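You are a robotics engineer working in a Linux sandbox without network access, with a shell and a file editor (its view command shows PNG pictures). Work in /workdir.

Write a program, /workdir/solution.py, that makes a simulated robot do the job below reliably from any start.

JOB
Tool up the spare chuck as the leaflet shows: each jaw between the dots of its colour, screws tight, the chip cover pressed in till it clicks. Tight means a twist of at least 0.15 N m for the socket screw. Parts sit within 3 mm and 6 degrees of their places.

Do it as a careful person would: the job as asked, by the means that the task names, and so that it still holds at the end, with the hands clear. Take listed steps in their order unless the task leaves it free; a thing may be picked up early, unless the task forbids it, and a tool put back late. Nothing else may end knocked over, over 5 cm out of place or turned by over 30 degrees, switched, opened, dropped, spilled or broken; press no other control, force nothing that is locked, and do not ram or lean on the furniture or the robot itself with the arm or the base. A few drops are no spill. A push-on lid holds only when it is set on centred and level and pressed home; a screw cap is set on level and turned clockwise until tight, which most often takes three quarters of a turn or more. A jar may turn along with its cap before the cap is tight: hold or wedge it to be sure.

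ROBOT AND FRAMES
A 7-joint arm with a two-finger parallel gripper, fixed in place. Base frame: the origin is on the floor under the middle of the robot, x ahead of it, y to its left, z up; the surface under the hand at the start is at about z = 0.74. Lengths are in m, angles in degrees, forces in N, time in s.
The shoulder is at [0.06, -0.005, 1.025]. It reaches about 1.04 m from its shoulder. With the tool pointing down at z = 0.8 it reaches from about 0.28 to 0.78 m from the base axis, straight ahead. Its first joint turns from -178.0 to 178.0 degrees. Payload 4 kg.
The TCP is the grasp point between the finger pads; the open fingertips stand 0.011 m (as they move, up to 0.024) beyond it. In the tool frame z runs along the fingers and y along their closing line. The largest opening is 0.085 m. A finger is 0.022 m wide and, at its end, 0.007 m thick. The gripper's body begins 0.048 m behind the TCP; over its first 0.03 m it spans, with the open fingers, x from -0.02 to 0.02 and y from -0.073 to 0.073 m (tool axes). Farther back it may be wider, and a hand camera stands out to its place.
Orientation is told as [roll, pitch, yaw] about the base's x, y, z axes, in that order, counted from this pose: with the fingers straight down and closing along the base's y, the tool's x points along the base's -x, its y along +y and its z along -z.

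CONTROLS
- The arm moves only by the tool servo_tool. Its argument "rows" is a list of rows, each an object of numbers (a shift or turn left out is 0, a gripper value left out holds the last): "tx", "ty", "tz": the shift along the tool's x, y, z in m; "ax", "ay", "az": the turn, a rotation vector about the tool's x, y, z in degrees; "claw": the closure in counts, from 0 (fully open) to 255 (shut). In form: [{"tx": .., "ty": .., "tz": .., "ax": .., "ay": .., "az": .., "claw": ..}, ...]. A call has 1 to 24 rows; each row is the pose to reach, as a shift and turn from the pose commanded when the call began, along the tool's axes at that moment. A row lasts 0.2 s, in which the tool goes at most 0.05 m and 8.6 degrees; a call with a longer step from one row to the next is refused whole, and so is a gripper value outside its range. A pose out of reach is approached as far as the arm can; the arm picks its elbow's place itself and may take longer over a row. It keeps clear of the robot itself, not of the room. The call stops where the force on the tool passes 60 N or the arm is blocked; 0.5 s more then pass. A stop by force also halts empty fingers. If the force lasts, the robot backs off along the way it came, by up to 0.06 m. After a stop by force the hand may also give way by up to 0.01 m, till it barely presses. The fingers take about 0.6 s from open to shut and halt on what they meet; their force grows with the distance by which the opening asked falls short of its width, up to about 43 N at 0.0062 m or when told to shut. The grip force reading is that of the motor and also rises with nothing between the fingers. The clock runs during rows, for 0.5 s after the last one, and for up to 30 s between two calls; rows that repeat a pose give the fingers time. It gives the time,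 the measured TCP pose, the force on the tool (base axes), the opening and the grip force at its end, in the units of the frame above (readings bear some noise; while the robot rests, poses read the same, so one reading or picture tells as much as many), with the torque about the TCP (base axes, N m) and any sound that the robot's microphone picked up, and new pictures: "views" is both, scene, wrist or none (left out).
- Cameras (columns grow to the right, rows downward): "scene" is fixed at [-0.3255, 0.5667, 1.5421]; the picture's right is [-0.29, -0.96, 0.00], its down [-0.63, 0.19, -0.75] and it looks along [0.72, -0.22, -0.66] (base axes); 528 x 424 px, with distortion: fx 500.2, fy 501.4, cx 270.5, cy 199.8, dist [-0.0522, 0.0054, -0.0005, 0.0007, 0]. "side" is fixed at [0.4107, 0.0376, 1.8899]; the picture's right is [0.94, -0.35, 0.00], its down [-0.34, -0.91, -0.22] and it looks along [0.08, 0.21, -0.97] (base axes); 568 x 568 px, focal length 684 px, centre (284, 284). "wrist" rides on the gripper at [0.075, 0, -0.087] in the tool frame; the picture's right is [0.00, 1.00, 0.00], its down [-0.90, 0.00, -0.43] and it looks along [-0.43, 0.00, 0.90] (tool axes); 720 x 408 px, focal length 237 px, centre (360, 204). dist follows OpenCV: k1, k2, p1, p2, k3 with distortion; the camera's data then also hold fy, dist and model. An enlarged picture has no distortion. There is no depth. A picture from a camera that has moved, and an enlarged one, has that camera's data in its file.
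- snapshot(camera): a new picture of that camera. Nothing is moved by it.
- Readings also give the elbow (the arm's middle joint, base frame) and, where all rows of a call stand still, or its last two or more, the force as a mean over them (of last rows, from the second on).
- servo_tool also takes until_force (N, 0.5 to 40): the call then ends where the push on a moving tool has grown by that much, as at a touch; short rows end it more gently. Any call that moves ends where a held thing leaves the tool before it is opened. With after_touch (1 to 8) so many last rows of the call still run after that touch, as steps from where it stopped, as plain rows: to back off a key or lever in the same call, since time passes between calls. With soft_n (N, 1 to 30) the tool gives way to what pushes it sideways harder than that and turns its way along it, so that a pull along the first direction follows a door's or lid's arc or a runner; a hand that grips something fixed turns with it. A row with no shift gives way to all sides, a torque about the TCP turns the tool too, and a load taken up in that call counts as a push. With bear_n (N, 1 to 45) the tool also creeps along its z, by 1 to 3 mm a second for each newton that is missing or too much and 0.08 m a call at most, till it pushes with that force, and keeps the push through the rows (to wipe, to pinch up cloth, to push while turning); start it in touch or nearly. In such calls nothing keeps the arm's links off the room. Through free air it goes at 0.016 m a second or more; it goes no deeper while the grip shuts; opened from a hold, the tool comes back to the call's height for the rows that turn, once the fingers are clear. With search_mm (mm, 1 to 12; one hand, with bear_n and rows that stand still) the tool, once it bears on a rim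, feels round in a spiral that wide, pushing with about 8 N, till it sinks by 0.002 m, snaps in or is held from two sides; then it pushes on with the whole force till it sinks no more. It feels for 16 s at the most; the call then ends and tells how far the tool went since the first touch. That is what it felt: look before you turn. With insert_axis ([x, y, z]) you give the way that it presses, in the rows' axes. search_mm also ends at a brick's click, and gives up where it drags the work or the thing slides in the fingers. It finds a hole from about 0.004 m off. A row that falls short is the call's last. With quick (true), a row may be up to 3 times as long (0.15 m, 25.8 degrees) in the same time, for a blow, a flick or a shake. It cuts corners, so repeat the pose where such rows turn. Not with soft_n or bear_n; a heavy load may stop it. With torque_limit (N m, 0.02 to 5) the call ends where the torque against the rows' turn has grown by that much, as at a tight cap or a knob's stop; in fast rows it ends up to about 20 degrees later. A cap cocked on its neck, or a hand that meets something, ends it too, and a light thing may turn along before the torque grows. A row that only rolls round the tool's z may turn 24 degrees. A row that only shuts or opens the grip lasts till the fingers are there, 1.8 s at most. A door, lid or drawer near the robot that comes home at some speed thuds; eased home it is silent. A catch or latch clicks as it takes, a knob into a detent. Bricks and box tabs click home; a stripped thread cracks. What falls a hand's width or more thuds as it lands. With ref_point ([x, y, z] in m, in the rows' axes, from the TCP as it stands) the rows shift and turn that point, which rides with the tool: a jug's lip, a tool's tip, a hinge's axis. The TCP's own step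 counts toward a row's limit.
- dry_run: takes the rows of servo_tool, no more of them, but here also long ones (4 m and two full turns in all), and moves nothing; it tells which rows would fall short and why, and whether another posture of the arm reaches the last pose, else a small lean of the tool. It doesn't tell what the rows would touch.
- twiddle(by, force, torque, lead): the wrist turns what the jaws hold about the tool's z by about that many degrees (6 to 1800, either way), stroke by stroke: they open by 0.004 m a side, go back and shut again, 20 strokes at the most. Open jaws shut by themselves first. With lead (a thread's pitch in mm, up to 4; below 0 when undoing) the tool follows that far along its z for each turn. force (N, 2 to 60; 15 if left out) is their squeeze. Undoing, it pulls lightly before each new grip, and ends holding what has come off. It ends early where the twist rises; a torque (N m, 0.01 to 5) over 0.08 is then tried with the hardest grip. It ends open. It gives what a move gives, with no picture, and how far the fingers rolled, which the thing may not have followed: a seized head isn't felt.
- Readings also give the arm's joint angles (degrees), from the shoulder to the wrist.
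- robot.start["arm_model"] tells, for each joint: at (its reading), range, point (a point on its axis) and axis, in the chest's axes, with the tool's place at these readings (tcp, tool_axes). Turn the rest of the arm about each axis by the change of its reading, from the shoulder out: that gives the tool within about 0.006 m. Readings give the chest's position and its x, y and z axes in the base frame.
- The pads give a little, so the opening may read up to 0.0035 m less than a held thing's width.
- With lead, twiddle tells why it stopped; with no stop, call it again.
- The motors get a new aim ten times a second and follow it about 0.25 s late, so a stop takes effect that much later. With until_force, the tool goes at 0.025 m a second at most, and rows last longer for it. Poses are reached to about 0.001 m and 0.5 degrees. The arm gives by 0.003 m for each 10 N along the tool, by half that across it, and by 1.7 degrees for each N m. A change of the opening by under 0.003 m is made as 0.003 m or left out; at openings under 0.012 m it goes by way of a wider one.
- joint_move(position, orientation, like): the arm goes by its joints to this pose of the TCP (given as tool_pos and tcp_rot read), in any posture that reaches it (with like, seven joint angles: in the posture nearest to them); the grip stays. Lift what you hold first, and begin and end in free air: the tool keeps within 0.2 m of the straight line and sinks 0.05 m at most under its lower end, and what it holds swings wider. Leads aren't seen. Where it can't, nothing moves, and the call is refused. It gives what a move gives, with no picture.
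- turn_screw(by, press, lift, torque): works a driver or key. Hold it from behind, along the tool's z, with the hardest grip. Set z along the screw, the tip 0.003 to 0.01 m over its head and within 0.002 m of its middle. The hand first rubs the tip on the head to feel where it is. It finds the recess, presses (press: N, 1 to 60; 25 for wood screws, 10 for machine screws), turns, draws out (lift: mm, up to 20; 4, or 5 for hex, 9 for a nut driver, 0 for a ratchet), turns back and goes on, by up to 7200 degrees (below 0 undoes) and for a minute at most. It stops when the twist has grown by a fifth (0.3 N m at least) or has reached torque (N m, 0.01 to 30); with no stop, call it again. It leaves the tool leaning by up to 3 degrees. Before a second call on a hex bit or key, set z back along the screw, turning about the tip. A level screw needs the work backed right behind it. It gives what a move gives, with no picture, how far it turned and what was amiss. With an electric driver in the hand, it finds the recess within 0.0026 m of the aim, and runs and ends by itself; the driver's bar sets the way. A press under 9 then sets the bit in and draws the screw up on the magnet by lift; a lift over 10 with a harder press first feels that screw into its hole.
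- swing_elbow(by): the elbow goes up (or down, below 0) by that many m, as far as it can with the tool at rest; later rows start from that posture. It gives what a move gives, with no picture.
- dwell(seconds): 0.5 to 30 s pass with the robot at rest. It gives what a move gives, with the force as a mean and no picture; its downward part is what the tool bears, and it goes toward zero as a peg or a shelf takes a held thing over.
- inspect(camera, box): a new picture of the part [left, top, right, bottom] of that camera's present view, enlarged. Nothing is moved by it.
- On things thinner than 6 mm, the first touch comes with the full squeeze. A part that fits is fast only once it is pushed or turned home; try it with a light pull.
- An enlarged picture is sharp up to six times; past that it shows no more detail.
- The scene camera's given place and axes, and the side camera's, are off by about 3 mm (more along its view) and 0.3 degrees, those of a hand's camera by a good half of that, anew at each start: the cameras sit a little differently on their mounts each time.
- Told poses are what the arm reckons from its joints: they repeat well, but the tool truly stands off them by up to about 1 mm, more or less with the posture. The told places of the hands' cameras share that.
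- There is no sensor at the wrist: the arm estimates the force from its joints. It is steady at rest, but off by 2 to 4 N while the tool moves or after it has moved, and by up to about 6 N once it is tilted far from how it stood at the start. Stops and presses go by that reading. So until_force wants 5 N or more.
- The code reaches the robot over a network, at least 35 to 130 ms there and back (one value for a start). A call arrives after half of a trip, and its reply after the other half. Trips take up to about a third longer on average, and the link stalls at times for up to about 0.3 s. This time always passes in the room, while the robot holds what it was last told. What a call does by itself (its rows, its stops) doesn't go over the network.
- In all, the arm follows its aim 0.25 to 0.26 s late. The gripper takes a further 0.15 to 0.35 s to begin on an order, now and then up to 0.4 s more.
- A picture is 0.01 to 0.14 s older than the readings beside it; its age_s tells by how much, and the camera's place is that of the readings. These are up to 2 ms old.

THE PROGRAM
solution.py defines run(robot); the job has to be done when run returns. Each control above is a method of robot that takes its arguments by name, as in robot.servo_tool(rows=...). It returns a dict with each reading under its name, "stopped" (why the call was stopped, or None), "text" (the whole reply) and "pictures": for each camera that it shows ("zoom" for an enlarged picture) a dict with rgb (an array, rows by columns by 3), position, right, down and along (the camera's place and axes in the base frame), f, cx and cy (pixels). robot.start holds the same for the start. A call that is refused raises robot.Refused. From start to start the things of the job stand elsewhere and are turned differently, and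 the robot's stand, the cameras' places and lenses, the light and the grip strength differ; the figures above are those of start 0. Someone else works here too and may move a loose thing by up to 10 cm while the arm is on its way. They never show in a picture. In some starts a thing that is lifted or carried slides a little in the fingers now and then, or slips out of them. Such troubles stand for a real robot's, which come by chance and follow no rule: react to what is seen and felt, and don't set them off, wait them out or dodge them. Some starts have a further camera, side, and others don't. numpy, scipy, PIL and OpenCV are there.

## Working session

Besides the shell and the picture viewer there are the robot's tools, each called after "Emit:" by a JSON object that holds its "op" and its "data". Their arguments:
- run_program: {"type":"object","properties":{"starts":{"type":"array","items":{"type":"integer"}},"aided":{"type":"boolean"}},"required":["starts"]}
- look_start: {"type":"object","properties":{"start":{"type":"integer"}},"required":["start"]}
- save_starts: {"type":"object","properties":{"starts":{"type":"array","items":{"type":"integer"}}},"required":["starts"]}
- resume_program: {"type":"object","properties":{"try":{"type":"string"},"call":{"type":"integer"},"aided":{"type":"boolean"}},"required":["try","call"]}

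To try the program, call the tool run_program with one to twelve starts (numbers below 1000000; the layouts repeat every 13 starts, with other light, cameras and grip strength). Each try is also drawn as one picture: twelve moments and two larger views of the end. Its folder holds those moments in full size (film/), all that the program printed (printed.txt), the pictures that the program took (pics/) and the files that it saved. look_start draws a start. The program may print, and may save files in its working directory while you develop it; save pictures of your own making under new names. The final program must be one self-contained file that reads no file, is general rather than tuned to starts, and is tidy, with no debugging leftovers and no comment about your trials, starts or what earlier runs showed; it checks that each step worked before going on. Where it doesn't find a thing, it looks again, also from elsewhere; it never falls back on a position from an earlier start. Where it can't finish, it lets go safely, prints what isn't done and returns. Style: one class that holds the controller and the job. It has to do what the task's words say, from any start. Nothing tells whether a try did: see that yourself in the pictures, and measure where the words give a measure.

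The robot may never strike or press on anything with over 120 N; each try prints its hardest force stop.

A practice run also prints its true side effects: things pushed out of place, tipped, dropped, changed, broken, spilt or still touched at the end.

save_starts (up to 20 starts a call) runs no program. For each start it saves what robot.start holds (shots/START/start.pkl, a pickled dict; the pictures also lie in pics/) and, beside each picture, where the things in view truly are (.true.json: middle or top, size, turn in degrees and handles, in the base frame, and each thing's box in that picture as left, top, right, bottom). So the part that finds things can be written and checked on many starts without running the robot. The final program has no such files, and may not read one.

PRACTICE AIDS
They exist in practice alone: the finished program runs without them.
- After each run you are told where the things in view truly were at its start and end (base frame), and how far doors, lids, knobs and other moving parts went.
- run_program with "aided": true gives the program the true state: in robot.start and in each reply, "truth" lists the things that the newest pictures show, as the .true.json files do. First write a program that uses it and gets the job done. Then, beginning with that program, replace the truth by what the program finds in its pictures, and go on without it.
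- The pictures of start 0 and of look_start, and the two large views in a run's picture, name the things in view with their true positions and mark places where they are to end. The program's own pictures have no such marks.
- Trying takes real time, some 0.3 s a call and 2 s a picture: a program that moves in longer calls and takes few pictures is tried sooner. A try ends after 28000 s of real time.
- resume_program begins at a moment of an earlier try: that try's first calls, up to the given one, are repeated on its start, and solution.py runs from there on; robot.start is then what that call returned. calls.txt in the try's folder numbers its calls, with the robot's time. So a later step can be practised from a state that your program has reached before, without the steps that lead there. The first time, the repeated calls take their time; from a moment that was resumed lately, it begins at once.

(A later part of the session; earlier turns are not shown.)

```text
tr [  4.   0.  17.   0. -16.   1.   6.] [ 0.2 -0.3  0.7] 42.9 None
tr [ 23.   3.  38.   1. -22.   3.  18.] [ 1.  -0.1  0.3] 45.7 None
noise 0 1 {} [[0.4, -0.4, 0.6], [-0.1, 0.1, 0.0], [0.0, 0.0, 0.0], [0.0, 0.0, 0.0]]
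noise 0.0003 1 {} [[-0.3, 0.0, 0.0], [0.3, 0.0, 0.0], [-0.3, 0.0, 0.0], [0.3, 0.0, 0.0]]
noise 0.001 1 {} [[-0.1, -0.5, -0.0], [0.2, 0.3, -0.2], [-0.2, -0.2, 0.2], [0.1, 0.4, 0.0]]
noise 0.01 1 {} [[0.2, -0.2, 0.3], [0.1, -0.4, -0.5], [-0.6, -0.4, 0.6], [0.7, 1.0, 0.3]]
noise 0.01 5 {} [[-0.1, 0.1, -0.2], [-0.3, -0.4, -0.3], [-0.2, -0.6, 0.1], [0.5, 0.8, -0.0]]
noise 0.004 2 {'until_force': 10} [[-0.4, -0.5, -0.0], [0.4, 0.6, 0.3], [-0.8, -0.7, -0.4], [0.7, 1.1, -0.1]]
real 1798301981.0988302 1798302171.597676 68.4

start 104: the program ran to its end; ended at 66 s after 66 calls; force stops 0; side effects: none; picture: runs/007_start104/film.png
truly, at the start (base frame, m): jaw key middle [0.259, 0.334, 0.748], turned 35.0 degrees; top jaw middle [0.32, 0.439, 0.758], turned 67.0 degrees; stop post middle [0.772, 0.071, 0.765], turned -73.0 degrees; jaw key middle [0.532, 0.49, 0.748], turned 172.0 degrees; top jaw middle [0.337, 0.628, 0.758], turned 34.0 degrees; stop post middle [0.51, 0.042, 0.765], turned 150.0 degrees; jaw key middle [0.319, 0.309, 0.748], turned 139.0 degrees; top jaw middle [0.288, 0.73, 0.758], turned 172.0 degrees; stop post middle [0.622, -0.013, 0.765], turned -53.0 degrees; socket screw middle [0.395, 0.216, 0.745], turned 88.0 degrees; socket screw middle [0.484, 0.232, 0.745], turned -83.0 degrees; socket screw middle [0.626, 0.057, 0.762], turned -45.0 degrees; chip cover middle [0.443, 0.562, 0.755], turned -66.0 degrees
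truly, at the end (base frame, m): jaw key middle [0.259, 0.334, 0.748], turned 35.0 degrees; top jaw middle [0.32, 0.439, 0.758], turned 67.0 degrees; stop post middle [0.772, 0.071, 0.765], turned -73.0 degrees; jaw key middle [0.532, 0.49, 0.748], turned 172.0 degrees; top jaw middle [0.337, 0.628, 0.758], turned 34.0 degrees; stop post middle [0.51, 0.042, 0.765], turned 150.0 degrees; jaw key middle [0.319, 0.309, 0.748], turned 139.0 degrees; top jaw middle [0.288, 0.73, 0.758], turned 172.0 degrees; stop post middle [0.622, -0.013, 0.765], turned -53.0 degrees; socket screw middle [0.395, 0.216, 0.745], turned 88.0 degrees; socket screw middle [0.484, 0.232, 0.745], turned -83.0 degrees; socket screw middle [0.626, 0.057, 0.762], turned -45.0 degrees; chip cover middle [0.443, 0.562, 0.755], turned -66.0 degrees; t-handle hex key middle [0.697, 0.269, 0.803], turned -26.0 degrees; hex key holder middle [0.697, 0.269, 0.76], turned -26.0 degrees; leaflet middle [0.631, 0.598, 0.873], turned -42.0 degrees
aim [0.40950842 0.31779341 0.78      ] 42.27893790786757
tr [ 16.   3.  41.   1. -26.   4.  15.] [ 0.4 -2.1 -0.5] 4.6 None
tr [ 15.   2.  38.   1. -24.   3.  13.] [-1.1  0.7 -0.7] 5.8 None
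tr [ 13.   2.  33.   1. -21.   2.  12.] [-0.5 -0.3  1. ] 7.2 None
tr [ 12.   1.  30.   1. -19.   2.  10.] [ 1.5 -0.5 -0.6] 9.2 None
tr [ 11.   1.  26.   1. -17.   1.   9.] [-1.1 -0.  -0.8] 10.5 None
tr [  9.   0.  22.   1. -14.   1.   8.] [ 0.  -0.8  0.5] 11.8 None
tr [  7.   0.  18.   0. -11.   1.   6.] [0.2 0.1 0.1] 13.1 None
tr [ 2. -0.  8.  0. -7.  0.  3.] [0.5 0.2 0.1] 15.5 None
tr [  4.   0.  13.  -1. -11.   1.   4.] [-0.5  0.7  1.1] 18.1 None
tr [  9.   0.  15.   1. -10.   0.   9.] [-0.6 -0.9 -0.8] 20.0 None
tr [12.  0. 16.  0. -8.  0.  8.] [0.2 0.1 0. ] 21.5 None
tr [  6.   1.  24.  -0. -21.   2.   7.] [ 0.2  1.  -1. ] 23.8 None
tr [ 7. -0.  9.  1. -5. -1.  5.] [-0.6 -0.5 -1.2] 26.5 None
tr [  7.   1.  26.  -0. -23.   3.   8.] [ 0.9  0.4 -0.6] 29.4 None
tr [ 25.   2.  35.   1. -19.   2.  20.] [-0.2 -0.2 -0.6] 31.8 None
tr [ 17.   1.  26.   1. -17.   2.  15.] [ 0.1 -0.4 -0.1] 33.6 None
tr [  7.   1.  25.   1. -22.   2.   8.] [-0.2  0.4  0.2] 35.9 None
tr [ 17.   2.  33.   2. -24.   3.  17.] [-0.7  0.1 -0.4] 37.8 None
tr [ 12.   0.  17.   0. -11.   1.  10.] [0.6 0.2 0.7] 40.0 None
tr [  9.   1.  17.   0. -12.   1.   9.] [ 0.5  0.1 -1. ] 41.4 None
tr [ 24.   3.  39.   1. -23.   4.  19.] [ 1.  -0.1  1.9] 44.0 None
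noise 0 1 {} [[0.7, -0.9, 0.3], [-0.2, 0.1, -0.1], [0.0, -0.0, 0.1], [0.0, 0.0, 0.0]]
noise 0.0003 1 {} [[-0.3, 0.0, 0.0], [0.3, 0.0, 0.0], [-0.3, 0.0, 0.0], [0.3, 0.0, 0.0]]
noise 0.001 1 {} [[0.1, -0.4, -0.0], [-0.0, 0.4, 0.0], [-0.1, 0.2, -0.1], [-0.0, 0.4, -0.3]]
noise 0.01 1 {} [[-0.3, -0.8, 1.0], [0.3, 0.5, -1.0], [-0.0, -0.6, 0.2], [-0.5, 0.4, 0.5]]
noise 0.01 5 {} [[0.5, 0.1, 0.0], [-0.2, -0.4, -0.5], [0.0, -0.2, 0.2], [-0.2, 0.0, -0.4]]
noise 0.004 2 {'until_force': 10} [[0.2, 0.6, 0.0], [0.0, -0.3, -0.0], [0.0, 0.5, -0.2], [0.6, -0.2, 0.7]]
real 1798302045.1302266 1798302197.7978892 66.0

start 105: the program ran to its end; ended at 67 s after 66 calls; force stops 0; side effects: none; picture: runs/007_start105/film.png
truly, at the start (base frame, m): jaw key middle [0.322, -0.184, 0.748], turned 43.0 degrees; top jaw middle [0.525, -0.038, 0.758], turned -11.0 degrees; stop post middle [0.603, -0.196, 0.765], turned -23.0 degrees; jaw key middle [0.534, 0.192, 0.748], turned -49.0 degrees; top jaw middle [0.441, -0.055, 0.758], turned -13.0 degrees; stop post middle [0.336, -0.51, 0.765], turned -102.0 degrees; jaw key middle [0.724, -0.001, 0.748], turned -108.0 degrees; top jaw middle [0.587, 0.063, 0.758], turned 83.0 degrees; stop post middle [0.311, -0.303, 0.765], turned -164.0 degrees; socket screw middle [0.464, -0.384, 0.745], turned 74.0 degrees; socket screw middle [0.414, -0.527, 0.762], turned -94.0 degrees; socket screw middle [0.41, -0.579, 0.762], turned -94.0 degrees; chip cover middle [0.607, -0.116, 0.755], turned -99.0 degrees; chuck parts holder middle [0.443, -0.529, 0.75], turned -94.0 degrees; t-handle hex key middle [0.598, -0.421, 0.803], turned -82.0 degrees; hex key holder middle [0.598, -0.421, 0.76], turned -82.0 degrees
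truly, at the end (base frame, m): jaw key middle [0.322, -0.184, 0.748], turned 43.0 degrees; top jaw middle [0.525, -0.038, 0.758], turned -11.0 degrees; stop post middle [0.603, -0.196, 0.765], turned -23.0 degrees; jaw key middle [0.534, 0.192, 0.748], turned -49.0 degrees; top jaw middle [0.441, -0.055, 0.758], turned -13.0 degrees; stop post middle [0.336, -0.51, 0.765], turned -102.0 degrees; jaw key middle [0.724, -0.001, 0.748], turned -108.0 degrees; top jaw middle [0.587, 0.063, 0.758], turned 83.0 degrees; stop post middle [0.311, -0.303, 0.765], turned -164.0 degrees; socket screw middle [0.464, -0.384, 0.745], turned 74.0 degrees; socket screw middle [0.414, -0.527, 0.762], turned -94.0 degrees; socket screw middle [0.41, -0.579, 0.762], turned -94.0 degrees; chip cover middle [0.607, -0.116, 0.755], turned -99.0 degrees; t-handle hex key middle [0.598, -0.421, 0.803], turned -82.0 degrees; hex key holder middle [0.598, -0.421, 0.76], turned -82.0 degrees; leaflet middle [0.81, -0.343, 0.873], turned -78.0 degrees
aim [ 0.62607463 -0.24207624  0.78      ] -23.153496852167574
tr [-22.  14. -73.  -1.  51.  11. -25.] [-0.7  0.7  0.7] 4.9 None
tr [-21.  14. -74.  -2.  53.  12. -25.] [0.9 0.9 0. ] 6.1 None
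tr [-22.  14. -75.  -1.  53.  12. -26.] [-1.3 -0.7 -1. ] 8.2 None
tr [-22.  15. -75.  -1.  54.  13. -26.] [-0.5  0.7 -0.1] 9.6 None
tr [-22.  15. -76.  -1.  54.  13. -26.] [-0.7 -0.3 -0.2] 11.0 None
tr [-22.  15. -77.  -1.  55.  13. -26.] [-0.3 -0.3  0.4] 12.4 None
tr [-22.  16. -77.  -2.  56.  14. -26.] [ 1.   0.2 -1.1] 14.4 None
tr [-36.  30. -86.  -1.  65.  30. -48.] [-0.2  0.8  0.6] 16.7 None
tr [-34.  25. -78.  -2.  60.  24. -42.] [ 0.4 -0.7 -0.5] 19.2 None
tr [-16.  12. -70.  -1.  62.  13. -22.] [-0.9 -0.6  0.7] 20.8 None
tr [-40.  31. -86.  -1.  62.  30. -52.] [ 0.5  1.1 -0.3] 23.1 None
tr [-47.  33. -86.  -2.  57.  29. -57.] [-0.1 -0.7 -0.1] 24.8 None
tr [-30.  21. -73.  -2.  58.  21. -38.] [-0.1  0.9 -0.1] 26.6 None
tr [-29.  23. -80.  -1.  65.  23. -38.] [ 0.   0.2 -0.6] 29.1 None
tr [-53.  33. -88.  -1.  54.  27. -61.] [-0.1  1.5  0.3] 31.3 None
tr [-31.  24. -80.  -1.  64.  25. -40.] [ 0.  -0.2 -0.2] 33.6 None
tr [-46.  29. -81.  -2.  54.  25. -53.] [-0.4 -0.8  0.6] 35.6 None
tr [-21.  18. -79.  -1.  68.  19. -29.] [0.3 0.  0.6] 38.5 None
tr [-14.  12. -74.  -2.  67.  13. -19.] [-0.4  0.1 -0.2] 40.2 None
tr [-28.  18. -70.  -2.  57.  18. -34.] [-0.3 -0.3 -0.5] 42.0 None
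tr [-33.  17. -66.  -1.  45.  14. -36.] [-0.1  1.4 -1.7] 44.3 None
noise 0 1 {} [[-0.1, 0.4, -0.3], [0.0, -0.0, 0.1], [0.0, 0.0, 0.0], [0.0, 0.0, 0.0]]
noise 0.0003 1 {} [[0.3, 1.0, -0.1], [0.3, 0.0, 0.0], [-0.3, 0.0, 0.0], [0.3, 0.0, 0.0]]
noise 0.001 1 {} [[-0.4, -0.9, 0.1], [0.6, 0.8, 0.2], [-0.4, -0.5, -0.4], [0.1, 0.5, 0.4]]
noise 0.01 1 {} [[-0.4, 0.1, 0.5], [0.0, -0.6, -0.2], [0.2, 0.0, -0.6], [-0.3, -0.4, 0.7]]
noise 0.01 5 {} [[0.6, 0.3, -0.4], [-0.1, 0.5, -0.3], [-0.5, -0.2, 0.4], [0.5, -0.2, -0.4]]
noise 0.004 2 {'until_force': 10} [[0.0, 0.2, -0.1], [-0.4, 0.1, 0.7], [0.3, -0.4, -0.7], [0.2, 0.0, 0.5]]
real 1798301978.7821054 1798302166.8092864 66.7

start 106: the program ran to its end; ended at 69 s after 66 calls; force stops 0; side effects: none; picture: runs/007_start106/film.png
truly, at the start (base frame, m): jaw key middle [0.405, 0.533, 0.748], turned 53.0 degrees; top jaw middle [0.211, 0.401, 0.758], turned 6.0 degrees; stop post middle [0.468, 0.422, 0.765], turned -68.0 degrees; jaw key middle [0.048, 0.63, 0.748], turned 41.0 degrees; top jaw middle [0.244, 0.568, 0.758], turned 64.0 degrees; stop post middle [0.261, 0.28, 0.765], turned 114.0 degrees; jaw key middle [0.388, 0.599, 0.748], turned -91.0 degrees; top jaw middle [0.171, 0.678, 0.758], turned -56.0 degrees; stop post middle [0.613, 0.18, 0.765], turned 59.0 degrees; socket screw middle [0.365, 0.265, 0.745], turned 126.0 degrees; socket screw middle [0.449, 0.127, 0.762], turned -46.0 degrees; socket screw middle [0.485, 0.09, 0.762], turned -46.0 degrees; chip cover middle [0.302, 0.656, 0.755], turned -39.0 degrees
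truly, at the end (base frame, m): jaw key middle [0.405, 0.533, 0.748], turned 53.0 degrees; top jaw middle [0.211, 0.401, 0.758], turned 6.0 degrees; stop post middle [0.468, 0.422, 0.765], turned -68.0 degrees; jaw key middle [0.048, 0.63, 0.748], turned 41.0 degrees; top jaw middle [0.244, 0.568, 0.758], turned 64.0 degrees; stop post middle [0.261, 0.28, 0.765], turned 114.0 degrees; jaw key middle [0.388, 0.599, 0.748], turned -91.0 degrees; top jaw middle [0.171, 0.678, 0.758], turned -56.0 degrees; stop post middle [0.613, 0.18, 0.765], turned 59.0 degrees; socket screw middle [0.365, 0.265, 0.745], turned 126.0 degrees; socket screw middle [0.449, 0.127, 0.762], turned -46.0 degrees; socket screw middle [0.485, 0.09, 0.762], turned -46.0 degrees; chip cover middle [0.302, 0.656, 0.755], turned -39.0 degrees; t-handle hex key middle [0.555, 0.384, 0.803], turned -51.0 degrees; hex key holder middle [0.555, 0.384, 0.76], turned -51.0 degrees; leaflet middle [0.561, 0.652, 0.873], turned -45.0 degrees
aim [0.31815038 0.42452414 0.78      ] 58.69648691059807
tr [ 16.   2.  39.   2. -25.   2.  14.] [ 0.  -2.2 -0.8] 4.7 None
tr [ 15.   2.  36.   1. -23.   2.  12.] [-0.1  0.3  0.4] 6.3 None
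tr [ 13.   2.  32.   1. -20.   2.  11.] [-0.5 -0.2 -0.4] 7.7 None
tr [ 12.   1.  29.   0. -18.   2.  10.] [0.8 0.3 1. ] 9.3 None
tr [ 10.   0.  24.   1. -15.   1.   9.] [-0.2 -0.4  0.8] 10.9 None
tr [  8.   0.  20.   1. -13.   1.   7.] [-0.8  0.   0.8] 12.3 None
tr [ -4.   0. -10.  -0.   7.   0.  -3.] [ 0.6 -0.1  0.4] 14.7 None
tr [ -6.   1. -14.  -0.  12.   0.  -6.] [ 0.  -0.4 -1.1] 17.1 None
tr [ -3.   1. -11.  -1.  10.   1.  -3.] [ 0.1 -0.1 -0.7] 18.7 None
tr [ -5.   1. -11.  -0.   9.   0.  -5.] [-0.3  0.3 -0.1] 20.5 None
tr [-2.  0. -6. -1.  6.  0. -2.] [-0.3  0.5  0.4] 22.1 None
tr [-12.   1. -17.  -0.  10.   0. -10.] [-0.3 -0.5 -0.8] 24.5 None
tr [-2.  0. -8. -0.  6. -0. -2.] [ 0.3  0.2 -0.8] 26.9 None
tr [-2.  0. -6.  0.  5.  0. -3.] [ 0.2 -0.3  0.7] 28.3 None
tr [-10.   1. -12.  -1.   6.   1.  -6.] [-1.1  0.2  0.8] 30.7 None
tr [ 2.  0.  4. -0. -3.  0.  2.] [ 0.8 -0.6 -0.7] 33.1 None
tr [-4.  0. -5.  0.  3. -0. -4.] [-1.2  0.4  0.5] 35.1 None
tr [-1.  0. -2. -0.  2.  0. -1.] [ 0.8  0.1 -1.6] 37.3 None
tr [10.  0. 15.  0. -8.  1.  8.] [ 0.  -0.5  0.3] 40.3 None
tr [ 9.  0. 13.  0. -8.  1.  8.] [-0.1  0.   0.3] 41.7 None
tr [10.  1. 16.  0. -9.  1.  7.] [-0.6  0.4 -1.9] 44.3 None
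noise 0 1 {} [[-0.0, 0.0, -0.1], [0.0, 0.0, 0.0], [0.0, 0.1, 0.1], [-0.0, -0.1, -0.1]]
noise 0.0003 1 {} [[-0.4, 0.1, 0.0], [0.4, -0.1, -0.0], [-0.3, 0.1, 0.0], [0.3, -0.1, -0.0]]
noise 0.001 1 {} [[-0.2, 0.4, -0.0], [0.3, -0.1, 0.0], [-0.3, 0.1, 0.2], [0.3, -0.5, 0.1]]
noise 0.01 1 {} [[0.3, 0.2, -0.5], [-0.6, -0.3, 0.5], [0.8, -0.2, -0.4], [-0.7, 0.2, 0.2]]
noise 0.01 5 {} [[0.4, 0.3, -0.4], [-0.2, 0.5, 0.8], [0.1, -0.8, -0.4], [0.0, 0.5, 0.3]]
noise 0.004 2 {'until_force': 10} [[0.3, -0.6, -0.3], [-0.7, 0.6, 0.5], [0.2, -0.4, 0.1], [0.1, -0.1, -0.3]]
real 1798302105.3357067 1798302229.6398282 68.6

start 107: the program ran to its end; ended at 65 s after 65 calls; force stops 0; side effects: none; picture: runs/007_start107/film.png
truly, at the start (base frame, m): jaw key middle [0.506, 0.49, 0.748], turned 124.0 degrees; top jaw middle [0.282, 0.429, 0.758], turned 65.0 degrees; stop post middle [0.687, -0.012, 0.765], turned 11.0 degrees; jaw key middle [0.334, 0.458, 0.748], turned 116.0 degrees; top jaw middle [0.27, 0.502, 0.758], turned 39.0 degrees; stop post middle [0.578, 0.046, 0.765], turned -7.0 degrees; jaw key middle [0.323, 0.307, 0.748], turned -28.0 degrees; top jaw middle [0.199, 0.543, 0.758], turned -102.0 degrees; stop post middle [0.595, -0.033, 0.765], turned 122.0 degrees; socket screw middle [0.449, 0.189, 0.745], turned 82.0 degrees; socket screw middle [0.607, 0.112, 0.762], turned -51.0 degrees; socket screw middle [0.64, 0.071, 0.762], turned -51.0 degrees; chip cover middle [0.436, 0.528, 0.755], turned -46.0 degrees; chuck parts holder middle [0.63, 0.131, 0.75], turned -51.0 degrees; t-handle hex key middle [0.73, 0.323, 0.803], turned -43.0 degrees; hex key holder middle [0.73, 0.323, 0.76], turned -43.0 degrees
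truly, at the end (base frame, m): jaw key middle [0.506, 0.49, 0.748], turned 124.0 degrees; top jaw middle [0.282, 0.429, 0.758], turned 65.0 degrees; stop post middle [0.687, -0.012, 0.765], turned 11.0 degrees; jaw key middle [0.334, 0.458, 0.748], turned 116.0 degrees; top jaw middle [0.27, 0.502, 0.758], turned 39.0 degrees; stop post middle [0.578, 0.046, 0.765], turned -7.0 degrees; jaw key middle [0.323, 0.307, 0.748], turned -28.0 degrees; top jaw middle [0.199, 0.543, 0.758], turned -102.0 degrees; stop post middle [0.595, -0.033, 0.765], turned 122.0 degrees; socket screw middle [0.449, 0.189, 0.745], turned 82.0 degrees; socket screw middle [0.607, 0.112, 0.762], turned -51.0 degrees; socket screw middle [0.64, 0.071, 0.762], turned -51.0 degrees; chip cover middle [0.436, 0.528, 0.755], turned -46.0 degrees; t-handle hex key middle [0.73, 0.323, 0.803], turned -43.0 degrees; chuck parts holder middle [0.63, 0.131, 0.75], turned -51.0 degrees; hex key holder middle [0.73, 0.323, 0.76], turned -43.0 degrees
aim [0.43940921 0.32119118 0.78      ] 40.24978682378739
tr [ -9.   2. -22.  -0.  14.   1.  -8.] [ 0.1 -0.  -0.1] 2.0 None
tr [-10.   2. -25.  -1.  16.   1.  -9.] [-0.7  0.3  0.6] 3.5 None
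tr [-11.   3. -28.  -1.  19.   2. -10.] [ 0.5  0.5 -0.5] 4.8 None
tr [-12.   3. -32.  -1.  20.   2. -11.] [-0.4 -0.4  0.8] 6.3 None
tr [-14.   4. -37.  -0.  24.   2. -13.] [ 0.1 -0.1 -0.8] 7.8 None
tr [-14.   5. -39.  -1.  26.   3. -14.] [-1.2 -0.   0.8] 9.1 None
tr [-15.   5. -41.  -1.  28.   3. -15.] [ 1.1 -0.5  0. ] 10.6 None
tr [-25.  11. -52.  -1.  40.  10. -27.] [ 0.   0.3 -0.6] 12.9 None
tr [-19.   5. -36.  -1.  27.   4. -20.] [ 0.2 -0.4  0.5] 15.8 None
tr [-31.  11. -53.  -1.  37.   9. -31.] [-0.5 -0.2 -0.6] 18.3 None
tr [-19.   5. -36.  -1.  26.   4. -20.] [0.2 0.5 0. ] 20.9 None
tr [-14.   6. -45.  -1.  38.   5. -17.] [-0.4 -0.6  0.9] 23.2 None
tr [-10.   4. -36.  -1.  31.   4. -13.] [0.2 0.6 0. ] 25.6 None
tr [-26.   5. -36.  -1.  21.   2. -21.] [-0.5 -0.7 -0.6] 27.8 None
tr [-32.  10. -50.  -1.  33.   7. -30.] [0.7 1.4 0.4] 30.1 None
tr [-20.   6. -39.  -1.  30.   5. -21.] [ 0.  -0.8 -1.2] 31.8 None
tr [-18.   6. -39.  -1.  31.   5. -20.] [-0.7 -0.7  0.5] 33.2 None
tr [-16.   3. -28.  -1.  21.   2. -16.] [0.4 0.2 0.2] 35.5 None
tr [-11.   3. -27.  -1.  22.   2. -12.] [-0.2 -0.1 -0.4] 37.0 None
tr [-21.   6. -39.  -1.  29.   5. -22.] [0.2 0.  0. ] 39.2 None
tr [-13.   2. -20.  -1.  12.   1. -10.] [ 0.5 -0.1  1.6] 42.1 None
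noise 0 1 {} [[-0.0, -0.1, 0.0], [0.0, 0.1, -0.0], [0.0, 0.0, 0.0], [0.0, 0.0, 0.0]]
noise 0.0003 1 {} [[1.0, 0.6, 0.0], [0.2, 0.0, -0.0], [-0.3, 0.0, 0.0], [0.3, 0.0, 0.0]]
noise 0.001 1 {} [[-1.0, 0.0, 0.0], [1.0, 0.0, 0.0], [-1.0, 0.0, 0.0], [1.0, 0.0, 0.0]]
noise 0.01 1 {} [[-1.0, -0.3, -0.2], [-0.0, -0.3, -0.1], [0.0, 0.8, -0.0], [0.2, -0.5, 0.1]]
noise 0.01 5 {} [[0.0, 0.1, 0.4], [-0.2, 0.2, -0.8], [0.0, -0.2, 0.8], [0.3, 0.5, -1.1]]
noise 0.004 2 {'until_force': 10} [[-0.4, -0.6, 0.8], [-0.2, 0.2, -0.5], [0.4, -0.2, 0.8], [-0.4, 0.5, -0.2]]
real 1798302040.2328207 1798302194.0775065 65.4

start 108: the program ran to its end; ended at 65 s after 66 calls; force stops 0; side effects: none; picture: runs/007_start108/film.png
truly, at the start (base frame, m): jaw key middle [0.333, 0.072, 0.748], turned -44.0 degrees; top jaw middle [0.456, -0.055, 0.758], turned -34.0 degrees; stop post middle [0.347, -0.147, 0.765], turned 144.0 degrees; jaw key middle [0.396, -0.046, 0.748], turned 6.0 degrees; top jaw middle [0.426, 0.032, 0.758], turned -1.0 degrees; stop post middle [0.351, -0.462, 0.765], turned 127.0 degrees; jaw key middle [0.561, 0.141, 0.748], turned 160.0 degrees; top jaw middle [0.616, 0.143, 0.758], turned 26.0 degrees; stop post middle [0.431, -0.566, 0.765], turned 37.0 degrees; socket screw middle [0.423, -0.35, 0.762], turned -92.0 degrees; socket screw middle [0.421, -0.402, 0.762], turned -92.0 degrees; socket screw middle [0.419, -0.454, 0.762], turned -92.0 degrees; chip cover middle [0.586, 0.029, 0.755], turned -43.0 degrees
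truly, at the end (base frame, m): jaw key middle [0.333, 0.072, 0.748], turned -44.0 degrees; top jaw middle [0.456, -0.055, 0.758], turned -34.0 degrees; stop post middle [0.347, -0.147, 0.765], turned 144.0 degrees; jaw key middle [0.396, -0.046, 0.748], turned 6.0 degrees; top jaw middle [0.426, 0.032, 0.758], turned -1.0 degrees; stop post middle [0.351, -0.462, 0.765], turned 127.0 degrees; jaw key middle [0.561, 0.141, 0.748], turned 160.0 degrees; top jaw middle [0.616, 0.143, 0.758], turned 26.0 degrees; stop post middle [0.431, -0.566, 0.765], turned 37.0 degrees; socket screw middle [0.423, -0.35, 0.762], turned -92.0 degrees; socket screw middle [0.421, -0.402, 0.762], turned -92.0 degrees; socket screw middle [0.419, -0.454, 0.762], turned -92.0 degrees; chip cover middle [0.586, 0.029, 0.755], turned -43.0 degrees; t-handle hex key middle [0.606, -0.356, 0.803], turned -76.0 degrees; leaflet middle [0.787, -0.256, 0.873], turned -95.0 degrees; hex key holder middle [0.606, -0.356, 0.76], turned -76.0 degrees
aim [ 0.51330708 -0.07796346  0.78      ] -9.758723796911069
tr [ 18.   4.  48.   1. -31.   5.  17.] [-0.8 -1.   0.5] 4.7 None
tr [ 18.   3.  45.   1. -29.   4.  16.] [1.2 1.  0.7] 6.0 None
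tr [ 16.   3.  42.   2. -26.   3.  15.] [-2.  -1.7 -1.3] 7.9 None
tr [ 15.   2.  38.   1. -24.   3.  13.] [-0.1  0.7  0.6] 9.3 None
tr [ 14.   2.  34.   1. -21.   2.  12.] [-0.5 -0.3 -0.4] 10.5 None
tr [ 12.   1.  30.   1. -19.   1.  11.] [-0.8  0.4  0.3] 11.8 None
tr [ 11.   1.  26.   1. -17.   1.   9.] [ 1.5 -1.3 -0.1] 13.8 None
tr [ 18.   2.  31.   1. -22.   3.  17.] [-1.   1.9  0. ] 16.7 None
tr [  9.   1.  18.  -0. -13.   2.   9.] [ 0.6 -0.3  0.5] 18.8 None
tr [19.  0. 22.  1. -6. -0.  7.] [-0.5  1.3 -1.6] 21.2 None
tr [ 17.   1.  23.   1. -11.   1.  11.] [ 0. -1.  0.] 22.6 None
tr [ 17.   2.  29.   1. -20.   3.  16.] [ 0.   0.4 -0.3] 24.5 None
tr [ 33.   3.  42.   1. -19.   2.  21.] [ 0.8 -1.   0.2] 27.0 None
tr [ 23.   2.  32.   1. -17.   2.  17.] [-0.1  0.1 -0.4] 28.9 None
tr [ 35.   3.  43.   1. -17.   2.  19.] [-1.   0.5  0.2] 30.5 None
tr [ 21.   3.  34.   1. -23.   3.  19.] [ 0.8 -0.4  0.5] 32.7 None
tr [ 21.   4.  38.   1. -27.   5.  20.] [ 1.1  0.2 -0.2] 34.2 None
tr [ 20.   4.  41.   1. -31.   6.  21.] [-0.9 -0.3  0.1] 35.6 None
tr [ 12.   3.  44.   1. -38.   5.  13.] [0.5 0.1 0.1] 37.5 None
tr [ 26.   7.  49.   1. -35.   8.  26.] [-0.1  0.6  0. ] 39.0 None
tr [ 32.   9.  56.   2. -34.   8.  29.] [-1.5 -0.1 -0.6] 42.5 None
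noise 0 1 {} [[0.1, 0.0, -0.3], [-0.1, 0.1, 0.2], [0.0, -0.1, -0.1], [0.0, 0.0, 0.0]]
noise 0.0003 1 {} [[-0.3, 0.0, 0.0], [0.3, 0.1, 0.0], [-0.3, -0.1, -0.0], [0.3, 0.0, 0.0]]
noise 0.001 1 {} [[0.1, -0.3, -0.4], [-0.4, 0.2, 0.6], [0.1, -0.2, -0.2], [-0.1, 0.6, 0.4]]
noise 0.01 1 {} [[0.0, -0.3, 0.7], [0.2, -0.3, -0.4], [-0.1, -0.0, 0.3], [0.5, 0.4, -0.3]]
noise 0.01 5 {} [[0.2, -0.1, -0.8], [-0.5, -0.2, 1.2], [0.1, -0.2, -0.4], [0.1, 0.4, 0.3]]
noise 0.004 2 {'until_force': 10} [[-0.0, -0.3, -0.6], [-0.0, 0.2, 0.4], [-0.7, 0.2, -0.5], [-0.0, -0.4, 0.3]]
real 1798301980.816049 1798302168.6266072 65.1

start 109: the program ran to its end; ended at 62 s after 66 calls; force stops 0; side effects: none; picture: runs/007_start109/film.png
truly, at the start (base frame, m): jaw key middle [0.567, 0.568, 0.748], turned 2.0 degrees; top jaw middle [0.498, 0.47, 0.758], turned 47.0 degrees; stop post middle [0.491, 0.4, 0.765], turned -156.0 degrees; jaw key middle [0.576, 0.442, 0.748], turned 63.0 degrees; top jaw middle [0.358, 0.294, 0.758], turned -102.0 degrees; stop post middle [0.684, 0.334, 0.765], turned -52.0 degrees; jaw key middle [0.329, 0.369, 0.748], turned 137.0 degrees; top jaw middle [0.374, 0.623, 0.758], turned 83.0 degrees; stop post middle [0.7, 0.256, 0.765], turned -131.0 degrees; socket screw middle [0.59, 0.083, 0.745], turned 153.0 degrees; socket screw middle [0.696, 0.023, 0.762], turned -56.0 degrees; socket screw middle [0.725, -0.02, 0.762], turned -56.0 degrees; chip cover middle [0.39, 0.419, 0.755], turned 179.0 degrees
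truly, at the end (base frame, m): jaw key middle [0.567, 0.568, 0.748], turned 2.0 degrees; top jaw middle [0.498, 0.47, 0.758], turned 47.0 degrees; stop post middle [0.491, 0.4, 0.765], turned -156.0 degrees; jaw key middle [0.576, 0.442, 0.748], turned 63.0 degrees; top jaw middle [0.358, 0.294, 0.758], turned -102.0 degrees; stop post middle [0.684, 0.334, 0.765], turned -52.0 degrees; jaw key middle [0.329, 0.369, 0.748], turned 137.0 degrees; top jaw middle [0.374, 0.623, 0.758], turned 83.0 degrees; stop post middle [0.7, 0.256, 0.765], turned -131.0 degrees; socket screw middle [0.59, 0.083, 0.745], turned 153.0 degrees; socket screw middle [0.696, 0.023, 0.762], turned -56.0 degrees; socket screw middle [0.725, -0.02, 0.762], turned -56.0 degrees; chip cover middle [0.39, 0.419, 0.755], turned 179.0 degrees; t-handle hex key middle [0.779, 0.197, 0.803], turned -72.0 degrees; hex key holder middle [0.779, 0.197, 0.76], turned -72.0 degrees; leaflet middle [0.795, 0.532, 0.873], turned -47.0 degrees
aim [0.45785237 0.34651858 0.78      ] 41.05497777646735
tr [ 15.   2.  36.   1. -23.   3.  13.] [1.  1.9 0.2] 3.2 None
tr [ 14.   1.  34.   2. -21.   1.  11.] [ 0.3  0.6 -1.4] 4.5 None
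tr [ 12.   1.  30.   1. -19.   2.  10.] [-0.3 -0.3  1.4] 5.9 None
tr [ 10.   1.  26.   1. -16.   1.   9.] [-0.8  0.2 -0.2] 7.1 None
tr [  9.   0.  22.   0. -14.   1.   8.] [ 1.7 -0.8  1. ] 9.1 None
tr [  7.  -0.  18.   1. -11.   0.   6.] [-0.8 -0.2 -0.3] 10.5 None
tr [ 5.  0. 13.  0. -8.  0.  5.] [ 0.3 -0.6 -0.4] 11.8 None
tr [ 2.  0.  8. -0. -8.  1.  2.] [-1.9  1.5  0.6] 15.0 None
tr [ 12.   1.  19.   0. -11.   1.  11.] [ 1.7 -0.3 -1. ] 17.9 None
tr [ 5.  0. 10.  0. -7.  0.  6.] [ 0.8 -0.2 -0.2] 19.7 None
tr [ 2. -0.  6.  0. -5.  0.  2.] [-0.4  0.3  0. ] 21.4 None
tr [ 4. -0. 10.  0. -8.  0.  4.] [-0.4 -0.3  0.3] 22.7 None
tr [11.  0. 15.  0. -9.  0.  8.] [-1.2  0.7  0.4] 24.5 None
tr [  6.   1.  13.  -0. -10.   1.   6.] [ 1.2 -0.5 -1.1] 26.1 None
tr [  5.  -0.  20.   1. -17.   1.   6.] [-0.3  0.   0.6] 28.1 None
tr [  4.   0.  14.   0. -12.   1.   5.] [0.8 0.1 0.4] 30.1 None
tr [  7.   1.  25.  -0. -22.   2.   7.] [0.1 0.2 0. ] 32.7 None
tr [ 12.   1.  21.   1. -15.   1.  12.] [-1.6 -0.2 -1.5] 34.6 None
tr [ 10.   1.  26.   1. -21.   2.  11.] [ 0.3 -0.6 -0.2] 36.0 None
tr [  8.   1.  25.   0. -22.   2.   9.] [0.4 0.6 0.3] 37.2 None
tr [ 23.   3.  38.   1. -22.   4.  19.] [ 0.1 -0.5  0. ] 39.9 None
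noise 0 1 {} [[0.4, -0.4, 0.4], [-0.1, 0.0, 0.0], [0.0, 0.0, 0.0], [0.0, 0.0, 0.0]]
noise 0.0003 1 {} [[-0.3, 0.0, 0.0], [0.3, 0.0, 0.0], [-0.3, 0.0, 0.0], [0.3, 0.0, 0.0]]
noise 0.001 1 {} [[-0.1, -0.5, -0.2], [-0.1, 0.6, 0.3], [-0.0, -0.5, -0.2], [0.1, 0.7, -0.0]]
noise 0.01 1 {} [[0.4, -0.7, -0.0], [0.2, 0.6, 0.2], [-0.5, 0.0, -0.3], [0.7, -0.1, 0.4]]
noise 0.01 5 {} [[-0.3, -0.1, -0.5], [0.0, 0.2, 0.4], [-0.3, -0.5, -0.4], [0.4, 0.3, 0.0]]
noise 0.004 2 {'until_force': 10} [[-0.6, -0.5, 0.1], [0.7, 0.5, 0.1], [-0.1, -0.3, -0.3], [-0.1, 0.4, 0.4]]
real 1798302040.9691937 1798302196.1190896 61.8

start 110: the program ran to its end; ended at 63 s after 66 calls; force stops 0; side effects: none; picture: runs/007_start110/film.png
truly, at the start (base frame, m): jaw key middle [0.603, 0.22, 0.748], turned 135.0 degrees; top jaw middle [0.463, -0.041, 0.758], turned 30.0 degrees; stop post middle [0.603, -0.33, 0.748], turned 165.0 degrees; jaw key middle [0.326, 0.077, 0.748], turned -90.0 degrees; top jaw middle [0.398, 0.048, 0.758], turned -26.0 degrees; stop post middle [0.352, -0.499, 0.765], turned 70.0 degrees; jaw key middle [0.343, -0.211, 0.748], turned 87.0 degrees; top jaw middle [0.516, 0.142, 0.758], turned -128.0 degrees; stop post middle [0.607, -0.616, 0.765], turned -114.0 degrees; socket screw middle [0.419, -0.303, 0.745], turned 121.0 degrees; socket screw middle [0.425, -0.448, 0.762], turned -88.0 degrees; socket screw middle [0.426, -0.5, 0.762], turned -88.0 degrees; chip cover middle [0.555, -0.064, 0.755], turned -93.0 degrees; t-handle hex key middle [0.629, -0.454, 0.803], turned -93.0 degrees; leaflet middle [0.785, -0.106, 0.873], turned -78.0 degrees; chuck parts holder middle [0.454, -0.447, 0.75], turned -88.0 degrees
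truly, at the end (base frame, m): jaw key middle [0.603, 0.22, 0.748], turned 135.0 degrees; top jaw middle [0.463, -0.041, 0.758], turned 30.0 degrees; stop post middle [0.603, -0.33, 0.748], turned 165.0 degrees; jaw key middle [0.326, 0.077, 0.748], turned -90.0 degrees; top jaw middle [0.398, 0.048, 0.758], turned -26.0 degrees; stop post middle [0.352, -0.499, 0.765], turned 70.0 degrees; jaw key middle [0.343, -0.211, 0.748], turned 87.0 degrees; top jaw middle [0.516, 0.142, 0.758], turned -128.0 degrees; stop post middle [0.607, -0.616, 0.765], turned -114.0 degrees; socket screw middle [0.419, -0.303, 0.745], turned 121.0 degrees; socket screw middle [0.425, -0.448, 0.762], turned -88.0 degrees; socket screw middle [0.426, -0.5, 0.762], turned -88.0 degrees; chip cover middle [0.555, -0.064, 0.755], turned -93.0 degrees; t-handle hex key middle [0.629, -0.454, 0.803], turned -93.0 degrees; chuck parts holder middle [0.454, -0.447, 0.75], turned -88.0 degrees; leaflet middle [0.785, -0.106, 0.873], turned -78.0 degrees
aim [ 0.48880735 -0.20396015  0.78      ] -25.437871620717196
tr [-21.  12. -68.  -1.  48.  10. -24.] [-0.7  0.1 -0.4] 5.3 None
tr [-21.  13. -69.  -1.  49.  10. -24.] [-0.1 -0.3 -0.5] 7.3 None
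tr [-21.  13. -70.  -2.  50.  11. -24.] [0.4 0.1 0.1] 8.5 None
tr [-22.  13. -71.  -1.  50.  11. -25.] [ 0.8 -0.3  0.6] 9.9 None
tr [-22.  14. -72.  -1.  51.  11. -25.] [-0.8  0.3  0. ] 11.1 None
tr [-21.  14. -73.  -2.  52.  12. -25.] [ 1.1 -1.2  1.4] 13.1 None
tr [-22.  14. -74.  -1.  53.  12. -25.] [-0.3 -0.2 -1.4] 14.4 None
tr [-28.  21. -78.  -1.  64.  22. -36.] [ 0.8  1.1 -0.1] 17.4 None
tr [-38.  26. -78.  -2.  58.  25. -47.] [-0.5  0.2  0.2] 19.1 None
tr [-57.  40. -96.  -1.  54.  29. -66.] [ 0.4 -0.5 -0.6] 20.9 None
tr [-50.  41. -94.  -2.  59.  36. -65.] [-0.1  0.2  1. ] 22.3 None
tr [-45.  34. -87.  -2.  59.  31. -56.] [ 0.1 -0.2  0.2] 24.2 None
tr [-36.  24. -77.  -1.  58.  23. -45.] [ 0.3  0.3 -0.5] 25.8 None
tr [-21.  14. -69.  -1.  59.  14. -26.] [-1.  -1.  -0.7] 27.9 None
tr [-49.  28. -81.  -2.  51.  22. -54.] [1.  1.4 1.4] 30.2 None
tr [-38.  22. -73.  -1.  53.  20. -44.] [ 0.8  0.1 -0.8] 31.6 None
tr [-13.  10. -67.  -2.  61.  10. -18.] [-1.  -0.5  0.2] 33.8 None
tr [-28.  19. -73.  -1.  59.  20. -36.] [-0.6  0.6  0. ] 35.4 None
tr [-23.  17. -72.  -2.  61.  17. -30.] [ 0.7 -0.1 -0.3] 36.6 None
tr [-29.  21. -77.  -1.  62.  22. -37.] [-0.3 -0.2  0.2] 38.1 None
tr [-32.  14. -62.  -1.  41.  12. -33.] [-0.7  0.2  0.3] 41.1 None
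noise 0 1 {} [[-0.1, -0.0, 0.1], [0.0, 0.0, 0.0], [-0.0, 0.1, -0.0], [0.0, -0.1, 0.0]]
noise 0.0003 1 {} [[0.6, -0.3, 0.8], [0.1, 0.3, -0.0], [-0.3, -0.0, -0.1], [0.4, 0.0, -0.0]]
noise 0.001 1 {} [[0.1, -0.1, -0.1], [-0.2, -0.2, -0.3], [-0.2, 0.5, 0.1], [0.2, -0.6, -0.2]]
noise 0.01 1 {} [[-0.4, -0.1, 0.1], [0.1, 0.8, 0.1], [0.2, -0.5, -0.2], [0.3, 0.1, -0.2]]
noise 0.01 5 {} [[-0.1, -0.2, 0.8], [-0.1, 0.4, -0.5], [-0.2, -0.3, 0.1], [0.6, 0.4, -0.0]]
noise 0.004 2 {'until_force': 10} [[-0.2, -0.4, 0.0], [0.1, 0.2, 0.1], [0.0, -0.4, -0.3], [-0.2, 0.3, 0.2]]
real 1798302111.5924976 1798302227.588276 63.2

start 111: the program ran to its end; ended at 63 s after 65 calls; force stops 0; side effects: none; picture: runs/007_start111/film.png
truly, at the start (base frame, m): jaw key middle [0.32, 0.24, 0.748], turned -131.0 degrees; top jaw middle [0.624, 0.397, 0.758], turned 6.0 degrees; stop post middle [0.594, 0.006, 0.765], turned 166.0 degrees; jaw key middle [0.503, 0.493, 0.748], turned 86.0 degrees; top jaw middle [0.478, 0.342, 0.758], turned -149.0 degrees; stop post middle [0.873, 0.184, 0.765], turned 17.0 degrees; jaw key middle [0.408, 0.408, 0.748], turned -9.0 degrees; top jaw middle [0.39, 0.466, 0.758], turned 66.0 degrees; stop post middle [0.566, 0.067, 0.765], turned -120.0 degrees; socket screw middle [0.511, 0.066, 0.745], turned -121.0 degrees; socket screw middle [0.687, -0.091, 0.762], turned -40.0 degrees; socket screw middle [0.727, -0.124, 0.762], turned -40.0 degrees; chip cover middle [0.56, 0.439, 0.755], turned -22.0 degrees
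truly, at the end (base frame, m): jaw key middle [0.32, 0.24, 0.748], turned -131.0 degrees; top jaw middle [0.624, 0.397, 0.758], turned 6.0 degrees; stop post middle [0.594, 0.006, 0.765], turned 166.0 degrees; jaw key middle [0.503, 0.493, 0.748], turned 86.0 degrees; top jaw middle [0.478, 0.342, 0.758], turned -149.0 degrees; stop post middle [0.873, 0.184, 0.765], turned 17.0 degrees; jaw key middle [0.408, 0.408, 0.748], turned -9.0 degrees; top jaw middle [0.39, 0.466, 0.758], turned 66.0 degrees; stop post middle [0.566, 0.067, 0.765], turned -120.0 degrees; socket screw middle [0.511, 0.066, 0.745], turned -121.0 degrees; socket screw middle [0.687, -0.091, 0.762], turned -40.0 degrees; socket screw middle [0.727, -0.124, 0.762], turned -40.0 degrees; chip cover middle [0.56, 0.439, 0.755], turned -22.0 degrees; chuck parts holder middle [0.706, -0.068, 0.75], turned -40.0 degrees; t-handle hex key middle [0.891, 0.058, 0.803], turned -53.0 degrees; leaflet middle [0.932, 0.334, 0.873], turned -44.0 degrees
aim [0.53588236 0.23460448 0.78      ] 26.24276211183301
tr [-2.  0. -4. -0.  2.  0. -1.] [0.3 0.9 0.6] 2.8 None
tr [-3.  0. -8.  0.  5. -0. -3.] [-0.1 -1.5 -0.5] 4.9 None
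tr [ -5.   1. -13.  -0.   8.   0.  -4.] [-0.8  0.7 -0.8] 6.1 None
tr [ -7.   1. -17.  -1.  11.   1.  -6.] [ 0.7 -0.6  0.5] 7.5 None
tr [ -8.   2. -21.  -1.  13.   1.  -7.] [0.4 0.  0.8] 8.9 None
tr [-10.   3. -25.  -2.  16.   2.  -8.] [1.5 1.  0.4] 10.9 None
tr [-11.   3. -28.  -0.  19.   1. -10.] [-1.9 -0.2 -0.7] 12.2 None
tr [-18.   6. -37.  -1.  28.   4. -19.] [-0.7  0.6 -1. ] 15.0 None
tr [-16.   3. -29.  -1.  21.   2. -16.] [ 0.  -0.5  0.7] 16.9 None
tr [ -7.   2. -23.  -1.  20.   2.  -8.] [-0.4  0.5 -0.9] 18.4 None
tr [ -4.   1. -13.  -0.  11.   0.  -5.] [0.9 0.3 0.3] 20.9 None
tr [-21.   2. -26.  -1.  13.   1. -13.] [-0.3 -1.   0.8] 23.3 None
tr [-12.   2. -22.  -1.  16.   2. -12.] [0.3 1.3 0. ] 25.2 None
tr [ -5.   1. -18.  -0.  16.   0.  -5.] [ 0.2 -0.5  0.3] 26.9 None
tr [ -5.   1. -18.  -1.  16.   1.  -5.] [-0.2 -0.9 -0.5] 29.1 None
tr [-18.   3. -27.  -0.  18.   2. -16.] [-0.5  1.1  0. ] 31.3 None
tr [-12.   2. -20.  -1.  14.   1. -12.] [ 0.2 -0.3 -0.5] 33.0 None
tr [-12.   2. -20.  -1.  15.   1. -11.] [ 0.2  0.2 -0.2] 34.2 None
tr [ -8.   2. -21.  -1.  17.   2.  -9.] [-0.3 -0.7  0.4] 35.7 None
tr [-2.  1. -8. -1.  7.  0. -2.] [0.6 1.1 0.2] 38.4 None
tr [-2.  0. -3.  0.  2. -1. -2.] [-0.7  0.4 -1. ] 41.0 None
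noise 0 1 {} [[0.4, 0.9, 0.3], [0.0, 0.0, -0.1], [0.0, 0.0, 0.0], [0.0, 0.0, 0.0]]
noise 0.0003 1 {} [[-0.3, 0.0, 0.0], [0.3, 0.0, 0.0], [-0.3, 0.0, 0.0], [0.3, 0.0, 0.0]]
noise 0.001 1 {} [[0.7, 0.3, 0.0], [-0.8, -0.1, 0.2], [0.7, 0.1, -0.1], [-0.6, -0.3, -0.1]]
noise 0.01 1 {} [[0.2, 0.0, -0.5], [-0.7, -0.4, 0.8], [0.7, -0.3, -0.5], [-0.7, 0.4, 0.5]]
noise 0.01 5 {} [[0.7, 0.4, -0.5], [-0.2, -0.0, -0.0], [-0.2, -0.3, 0.0], [0.4, 0.1, 0.3]]
noise 0.004 2 {'until_force': 10} [[-0.1, -0.2, -0.2], [0.6, 0.6, 0.3], [-0.8, 0.0, -0.3], [0.1, -0.1, 0.2]]
real 1798302116.8743565 1798302228.2005017 63.4

start 112: the program ran to its end; ended at 62 s after 66 calls; force stops 0; side effects: none; picture: runs/007_start112/film.png
truly, at the start (base frame, m): jaw key middle [0.663, -0.09, 0.748], turned 62.0 degrees; top jaw middle [0.587, -0.005, 0.758], turned 27.0 degrees; stop post middle [0.483, -0.439, 0.765], turned -172.0 degrees; jaw key middle [0.731, -0.107, 0.748], turned 82.0 degrees; top jaw middle [0.667, 0.001, 0.758], turned -6.0 degrees; stop post middle [0.496, -0.533, 0.765], turned 114.0 degrees; jaw key middle [0.798, -0.145, 0.748], turned 124.0 degrees; top jaw middle [0.724, 0.085, 0.758], turned -157.0 degrees; stop post middle [0.526, -0.177, 0.765], turned 173.0 degrees; socket screw middle [0.513, -0.352, 0.745], turned 176.0 degrees; socket screw middle [0.572, -0.453, 0.762], turned -91.0 degrees; socket screw middle [0.572, -0.505, 0.762], turned -91.0 degrees; chip cover middle [0.624, 0.078, 0.755], turned -61.0 degrees
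truly, at the end (base frame, m): jaw key middle [0.663, -0.09, 0.748], turned 62.0 degrees; top jaw middle [0.587, -0.005, 0.758], turned 27.0 degrees; stop post middle [0.483, -0.439, 0.765], turned -172.0 degrees; jaw key middle [0.731, -0.107, 0.748], turned 82.0 degrees; top jaw middle [0.667, 0.001, 0.758], turned -6.0 degrees; stop post middle [0.496, -0.533, 0.765], turned 114.0 degrees; jaw key middle [0.798, -0.145, 0.748], turned 124.0 degrees; top jaw middle [0.724, 0.085, 0.758], turned -157.0 degrees; stop post middle [0.526, -0.177, 0.765], turned 173.0 degrees; socket screw middle [0.513, -0.352, 0.745], turned 176.0 degrees; socket screw middle [0.572, -0.453, 0.762], turned -91.0 degrees; socket screw middle [0.572, -0.505, 0.762], turned -91.0 degrees; chip cover middle [0.624, 0.078, 0.755], turned -61.0 degrees; t-handle hex key middle [0.737, -0.359, 0.803], turned -122.0 degrees; hex key holder middle [0.737, -0.359, 0.76], turned -122.0 degrees; chuck parts holder middle [0.602, -0.454, 0.75], turned -91.0 degrees
aim [ 0.61122216 -0.20073645  0.78      ] -20.009911115267563
tr [ 6.  1. 15. -0. -9.  1.  5.] [-1.3 -1.4 -0.5] 4.9 None
tr [ 4.  0. 10.  0. -6.  0.  3.] [1.2 0.6 0.2] 6.1 None
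tr [ 2. -0.  5.  1. -3. -0.  2.] [-1.5 -1.5  0.4] 8.1 None
tr [ 0. -0.  0.  0. -0. -0.  0.] [-0.4  1.2 -0.7] 9.3 None
tr [-2.  0. -5. -1.  3.  0. -2.] [ 0.7 -0.3  0.6] 10.7 None
tr [-3.  0. -7. -0.  4. -0. -3.] [-0.1 -0.1 -0.1] 12.1 None
tr [ -5.   1. -12.  -0.   8.   0.  -4.] [ 0.8 -1.1  0.1] 14.0 None
tr [-5.  0. -9. -0.  7.  0. -5.] [0.3 2.1 0. ] 16.8 None
tr [-3.  1. -9. -1.  8.  1. -3.] [ 0.3 -0.9 -0.3] 18.3 None
tr [ -5.   0. -10.   0.   8.  -0.  -5.] [-0.3  0.5  0.8] 19.9 None
tr [-3.  0. -6. -0.  4.  0. -3.] [-0.2 -0.7  0.5] 21.3 None
tr [-2.  1. -4. -1.  3.  1. -2.] [ 0.6  0.2 -1.2] 22.7 None
tr [-0. -0. -1.  0.  2. -0. -0.] [0.1 0.8 0.4] 24.0 None
tr [-0. -0. -1.  0.  1. -0. -1.] [-0.  -1.  -0.2] 25.1 None
tr [-2.  0. -3.  0.  2. -0. -2.] [ 0.  -0.7  0.1] 27.7 None
tr [ -5.   1. -10.  -1.   8.   1.  -5.] [ 1.6 -0.8 -1.5] 29.5 None
tr [ 0. -0.  1. -0. -1.  0.  1.] [0.3 0.8 0.6] 31.8 None
tr [ 1.  0.  6. -0. -5.  0.  2.] [ 0.1 -0.8  0. ] 33.4 None
tr [-2. -0. -4.  1.  3. -1. -2.] [-0.7  0.5 -1.1] 36.4 None
tr [-1.  0. -6. -1.  5.  0. -1.] [ 0.5 -0.2  0.2] 37.7 None
tr [ 9.  0. 14.  1. -8. -0.  6.] [-0.   0.7 -1.2] 40.5 None
noise 0 1 {} [[0.3, -0.1, 0.3], [0.0, -0.0, 0.1], [-0.0, 0.0, -0.1], [0.0, 0.0, 0.0]]
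noise 0.0003 1 {} [[-0.3, 0.0, 0.0], [0.3, 0.0, 0.0], [-0.3, 0.0, 0.0], [0.3, 0.0, 0.0]]
noise 0.001 1 {} [[-0.1, -0.0, -0.3], [0.0, 0.3, 0.1], [-0.2, -0.2, -0.0], [-0.0, -0.1, 0.1]]
noise 0.01 1 {} [[0.6, -0.3, -0.3], [-0.4, 0.8, 0.3], [0.2, -0.8, -0.3], [0.0, 0.8, 0.4]]
noise 0.01 5 {} [[-0.5, -0.7, -0.3], [0.3, 0.5, -0.5], [0.3, -0.3, 0.3], [-0.0, 0.4, 0.0]]
noise 0.004 2 {'until_force': 10} [[-0.1, -0.6, 0.1], [-0.3, 0.6, 0.2], [0.8, -0.5, -0.4], [0.1, 0.6, 0.3]]
real 1798302032.2901454 1798302189.439669 62.4
```

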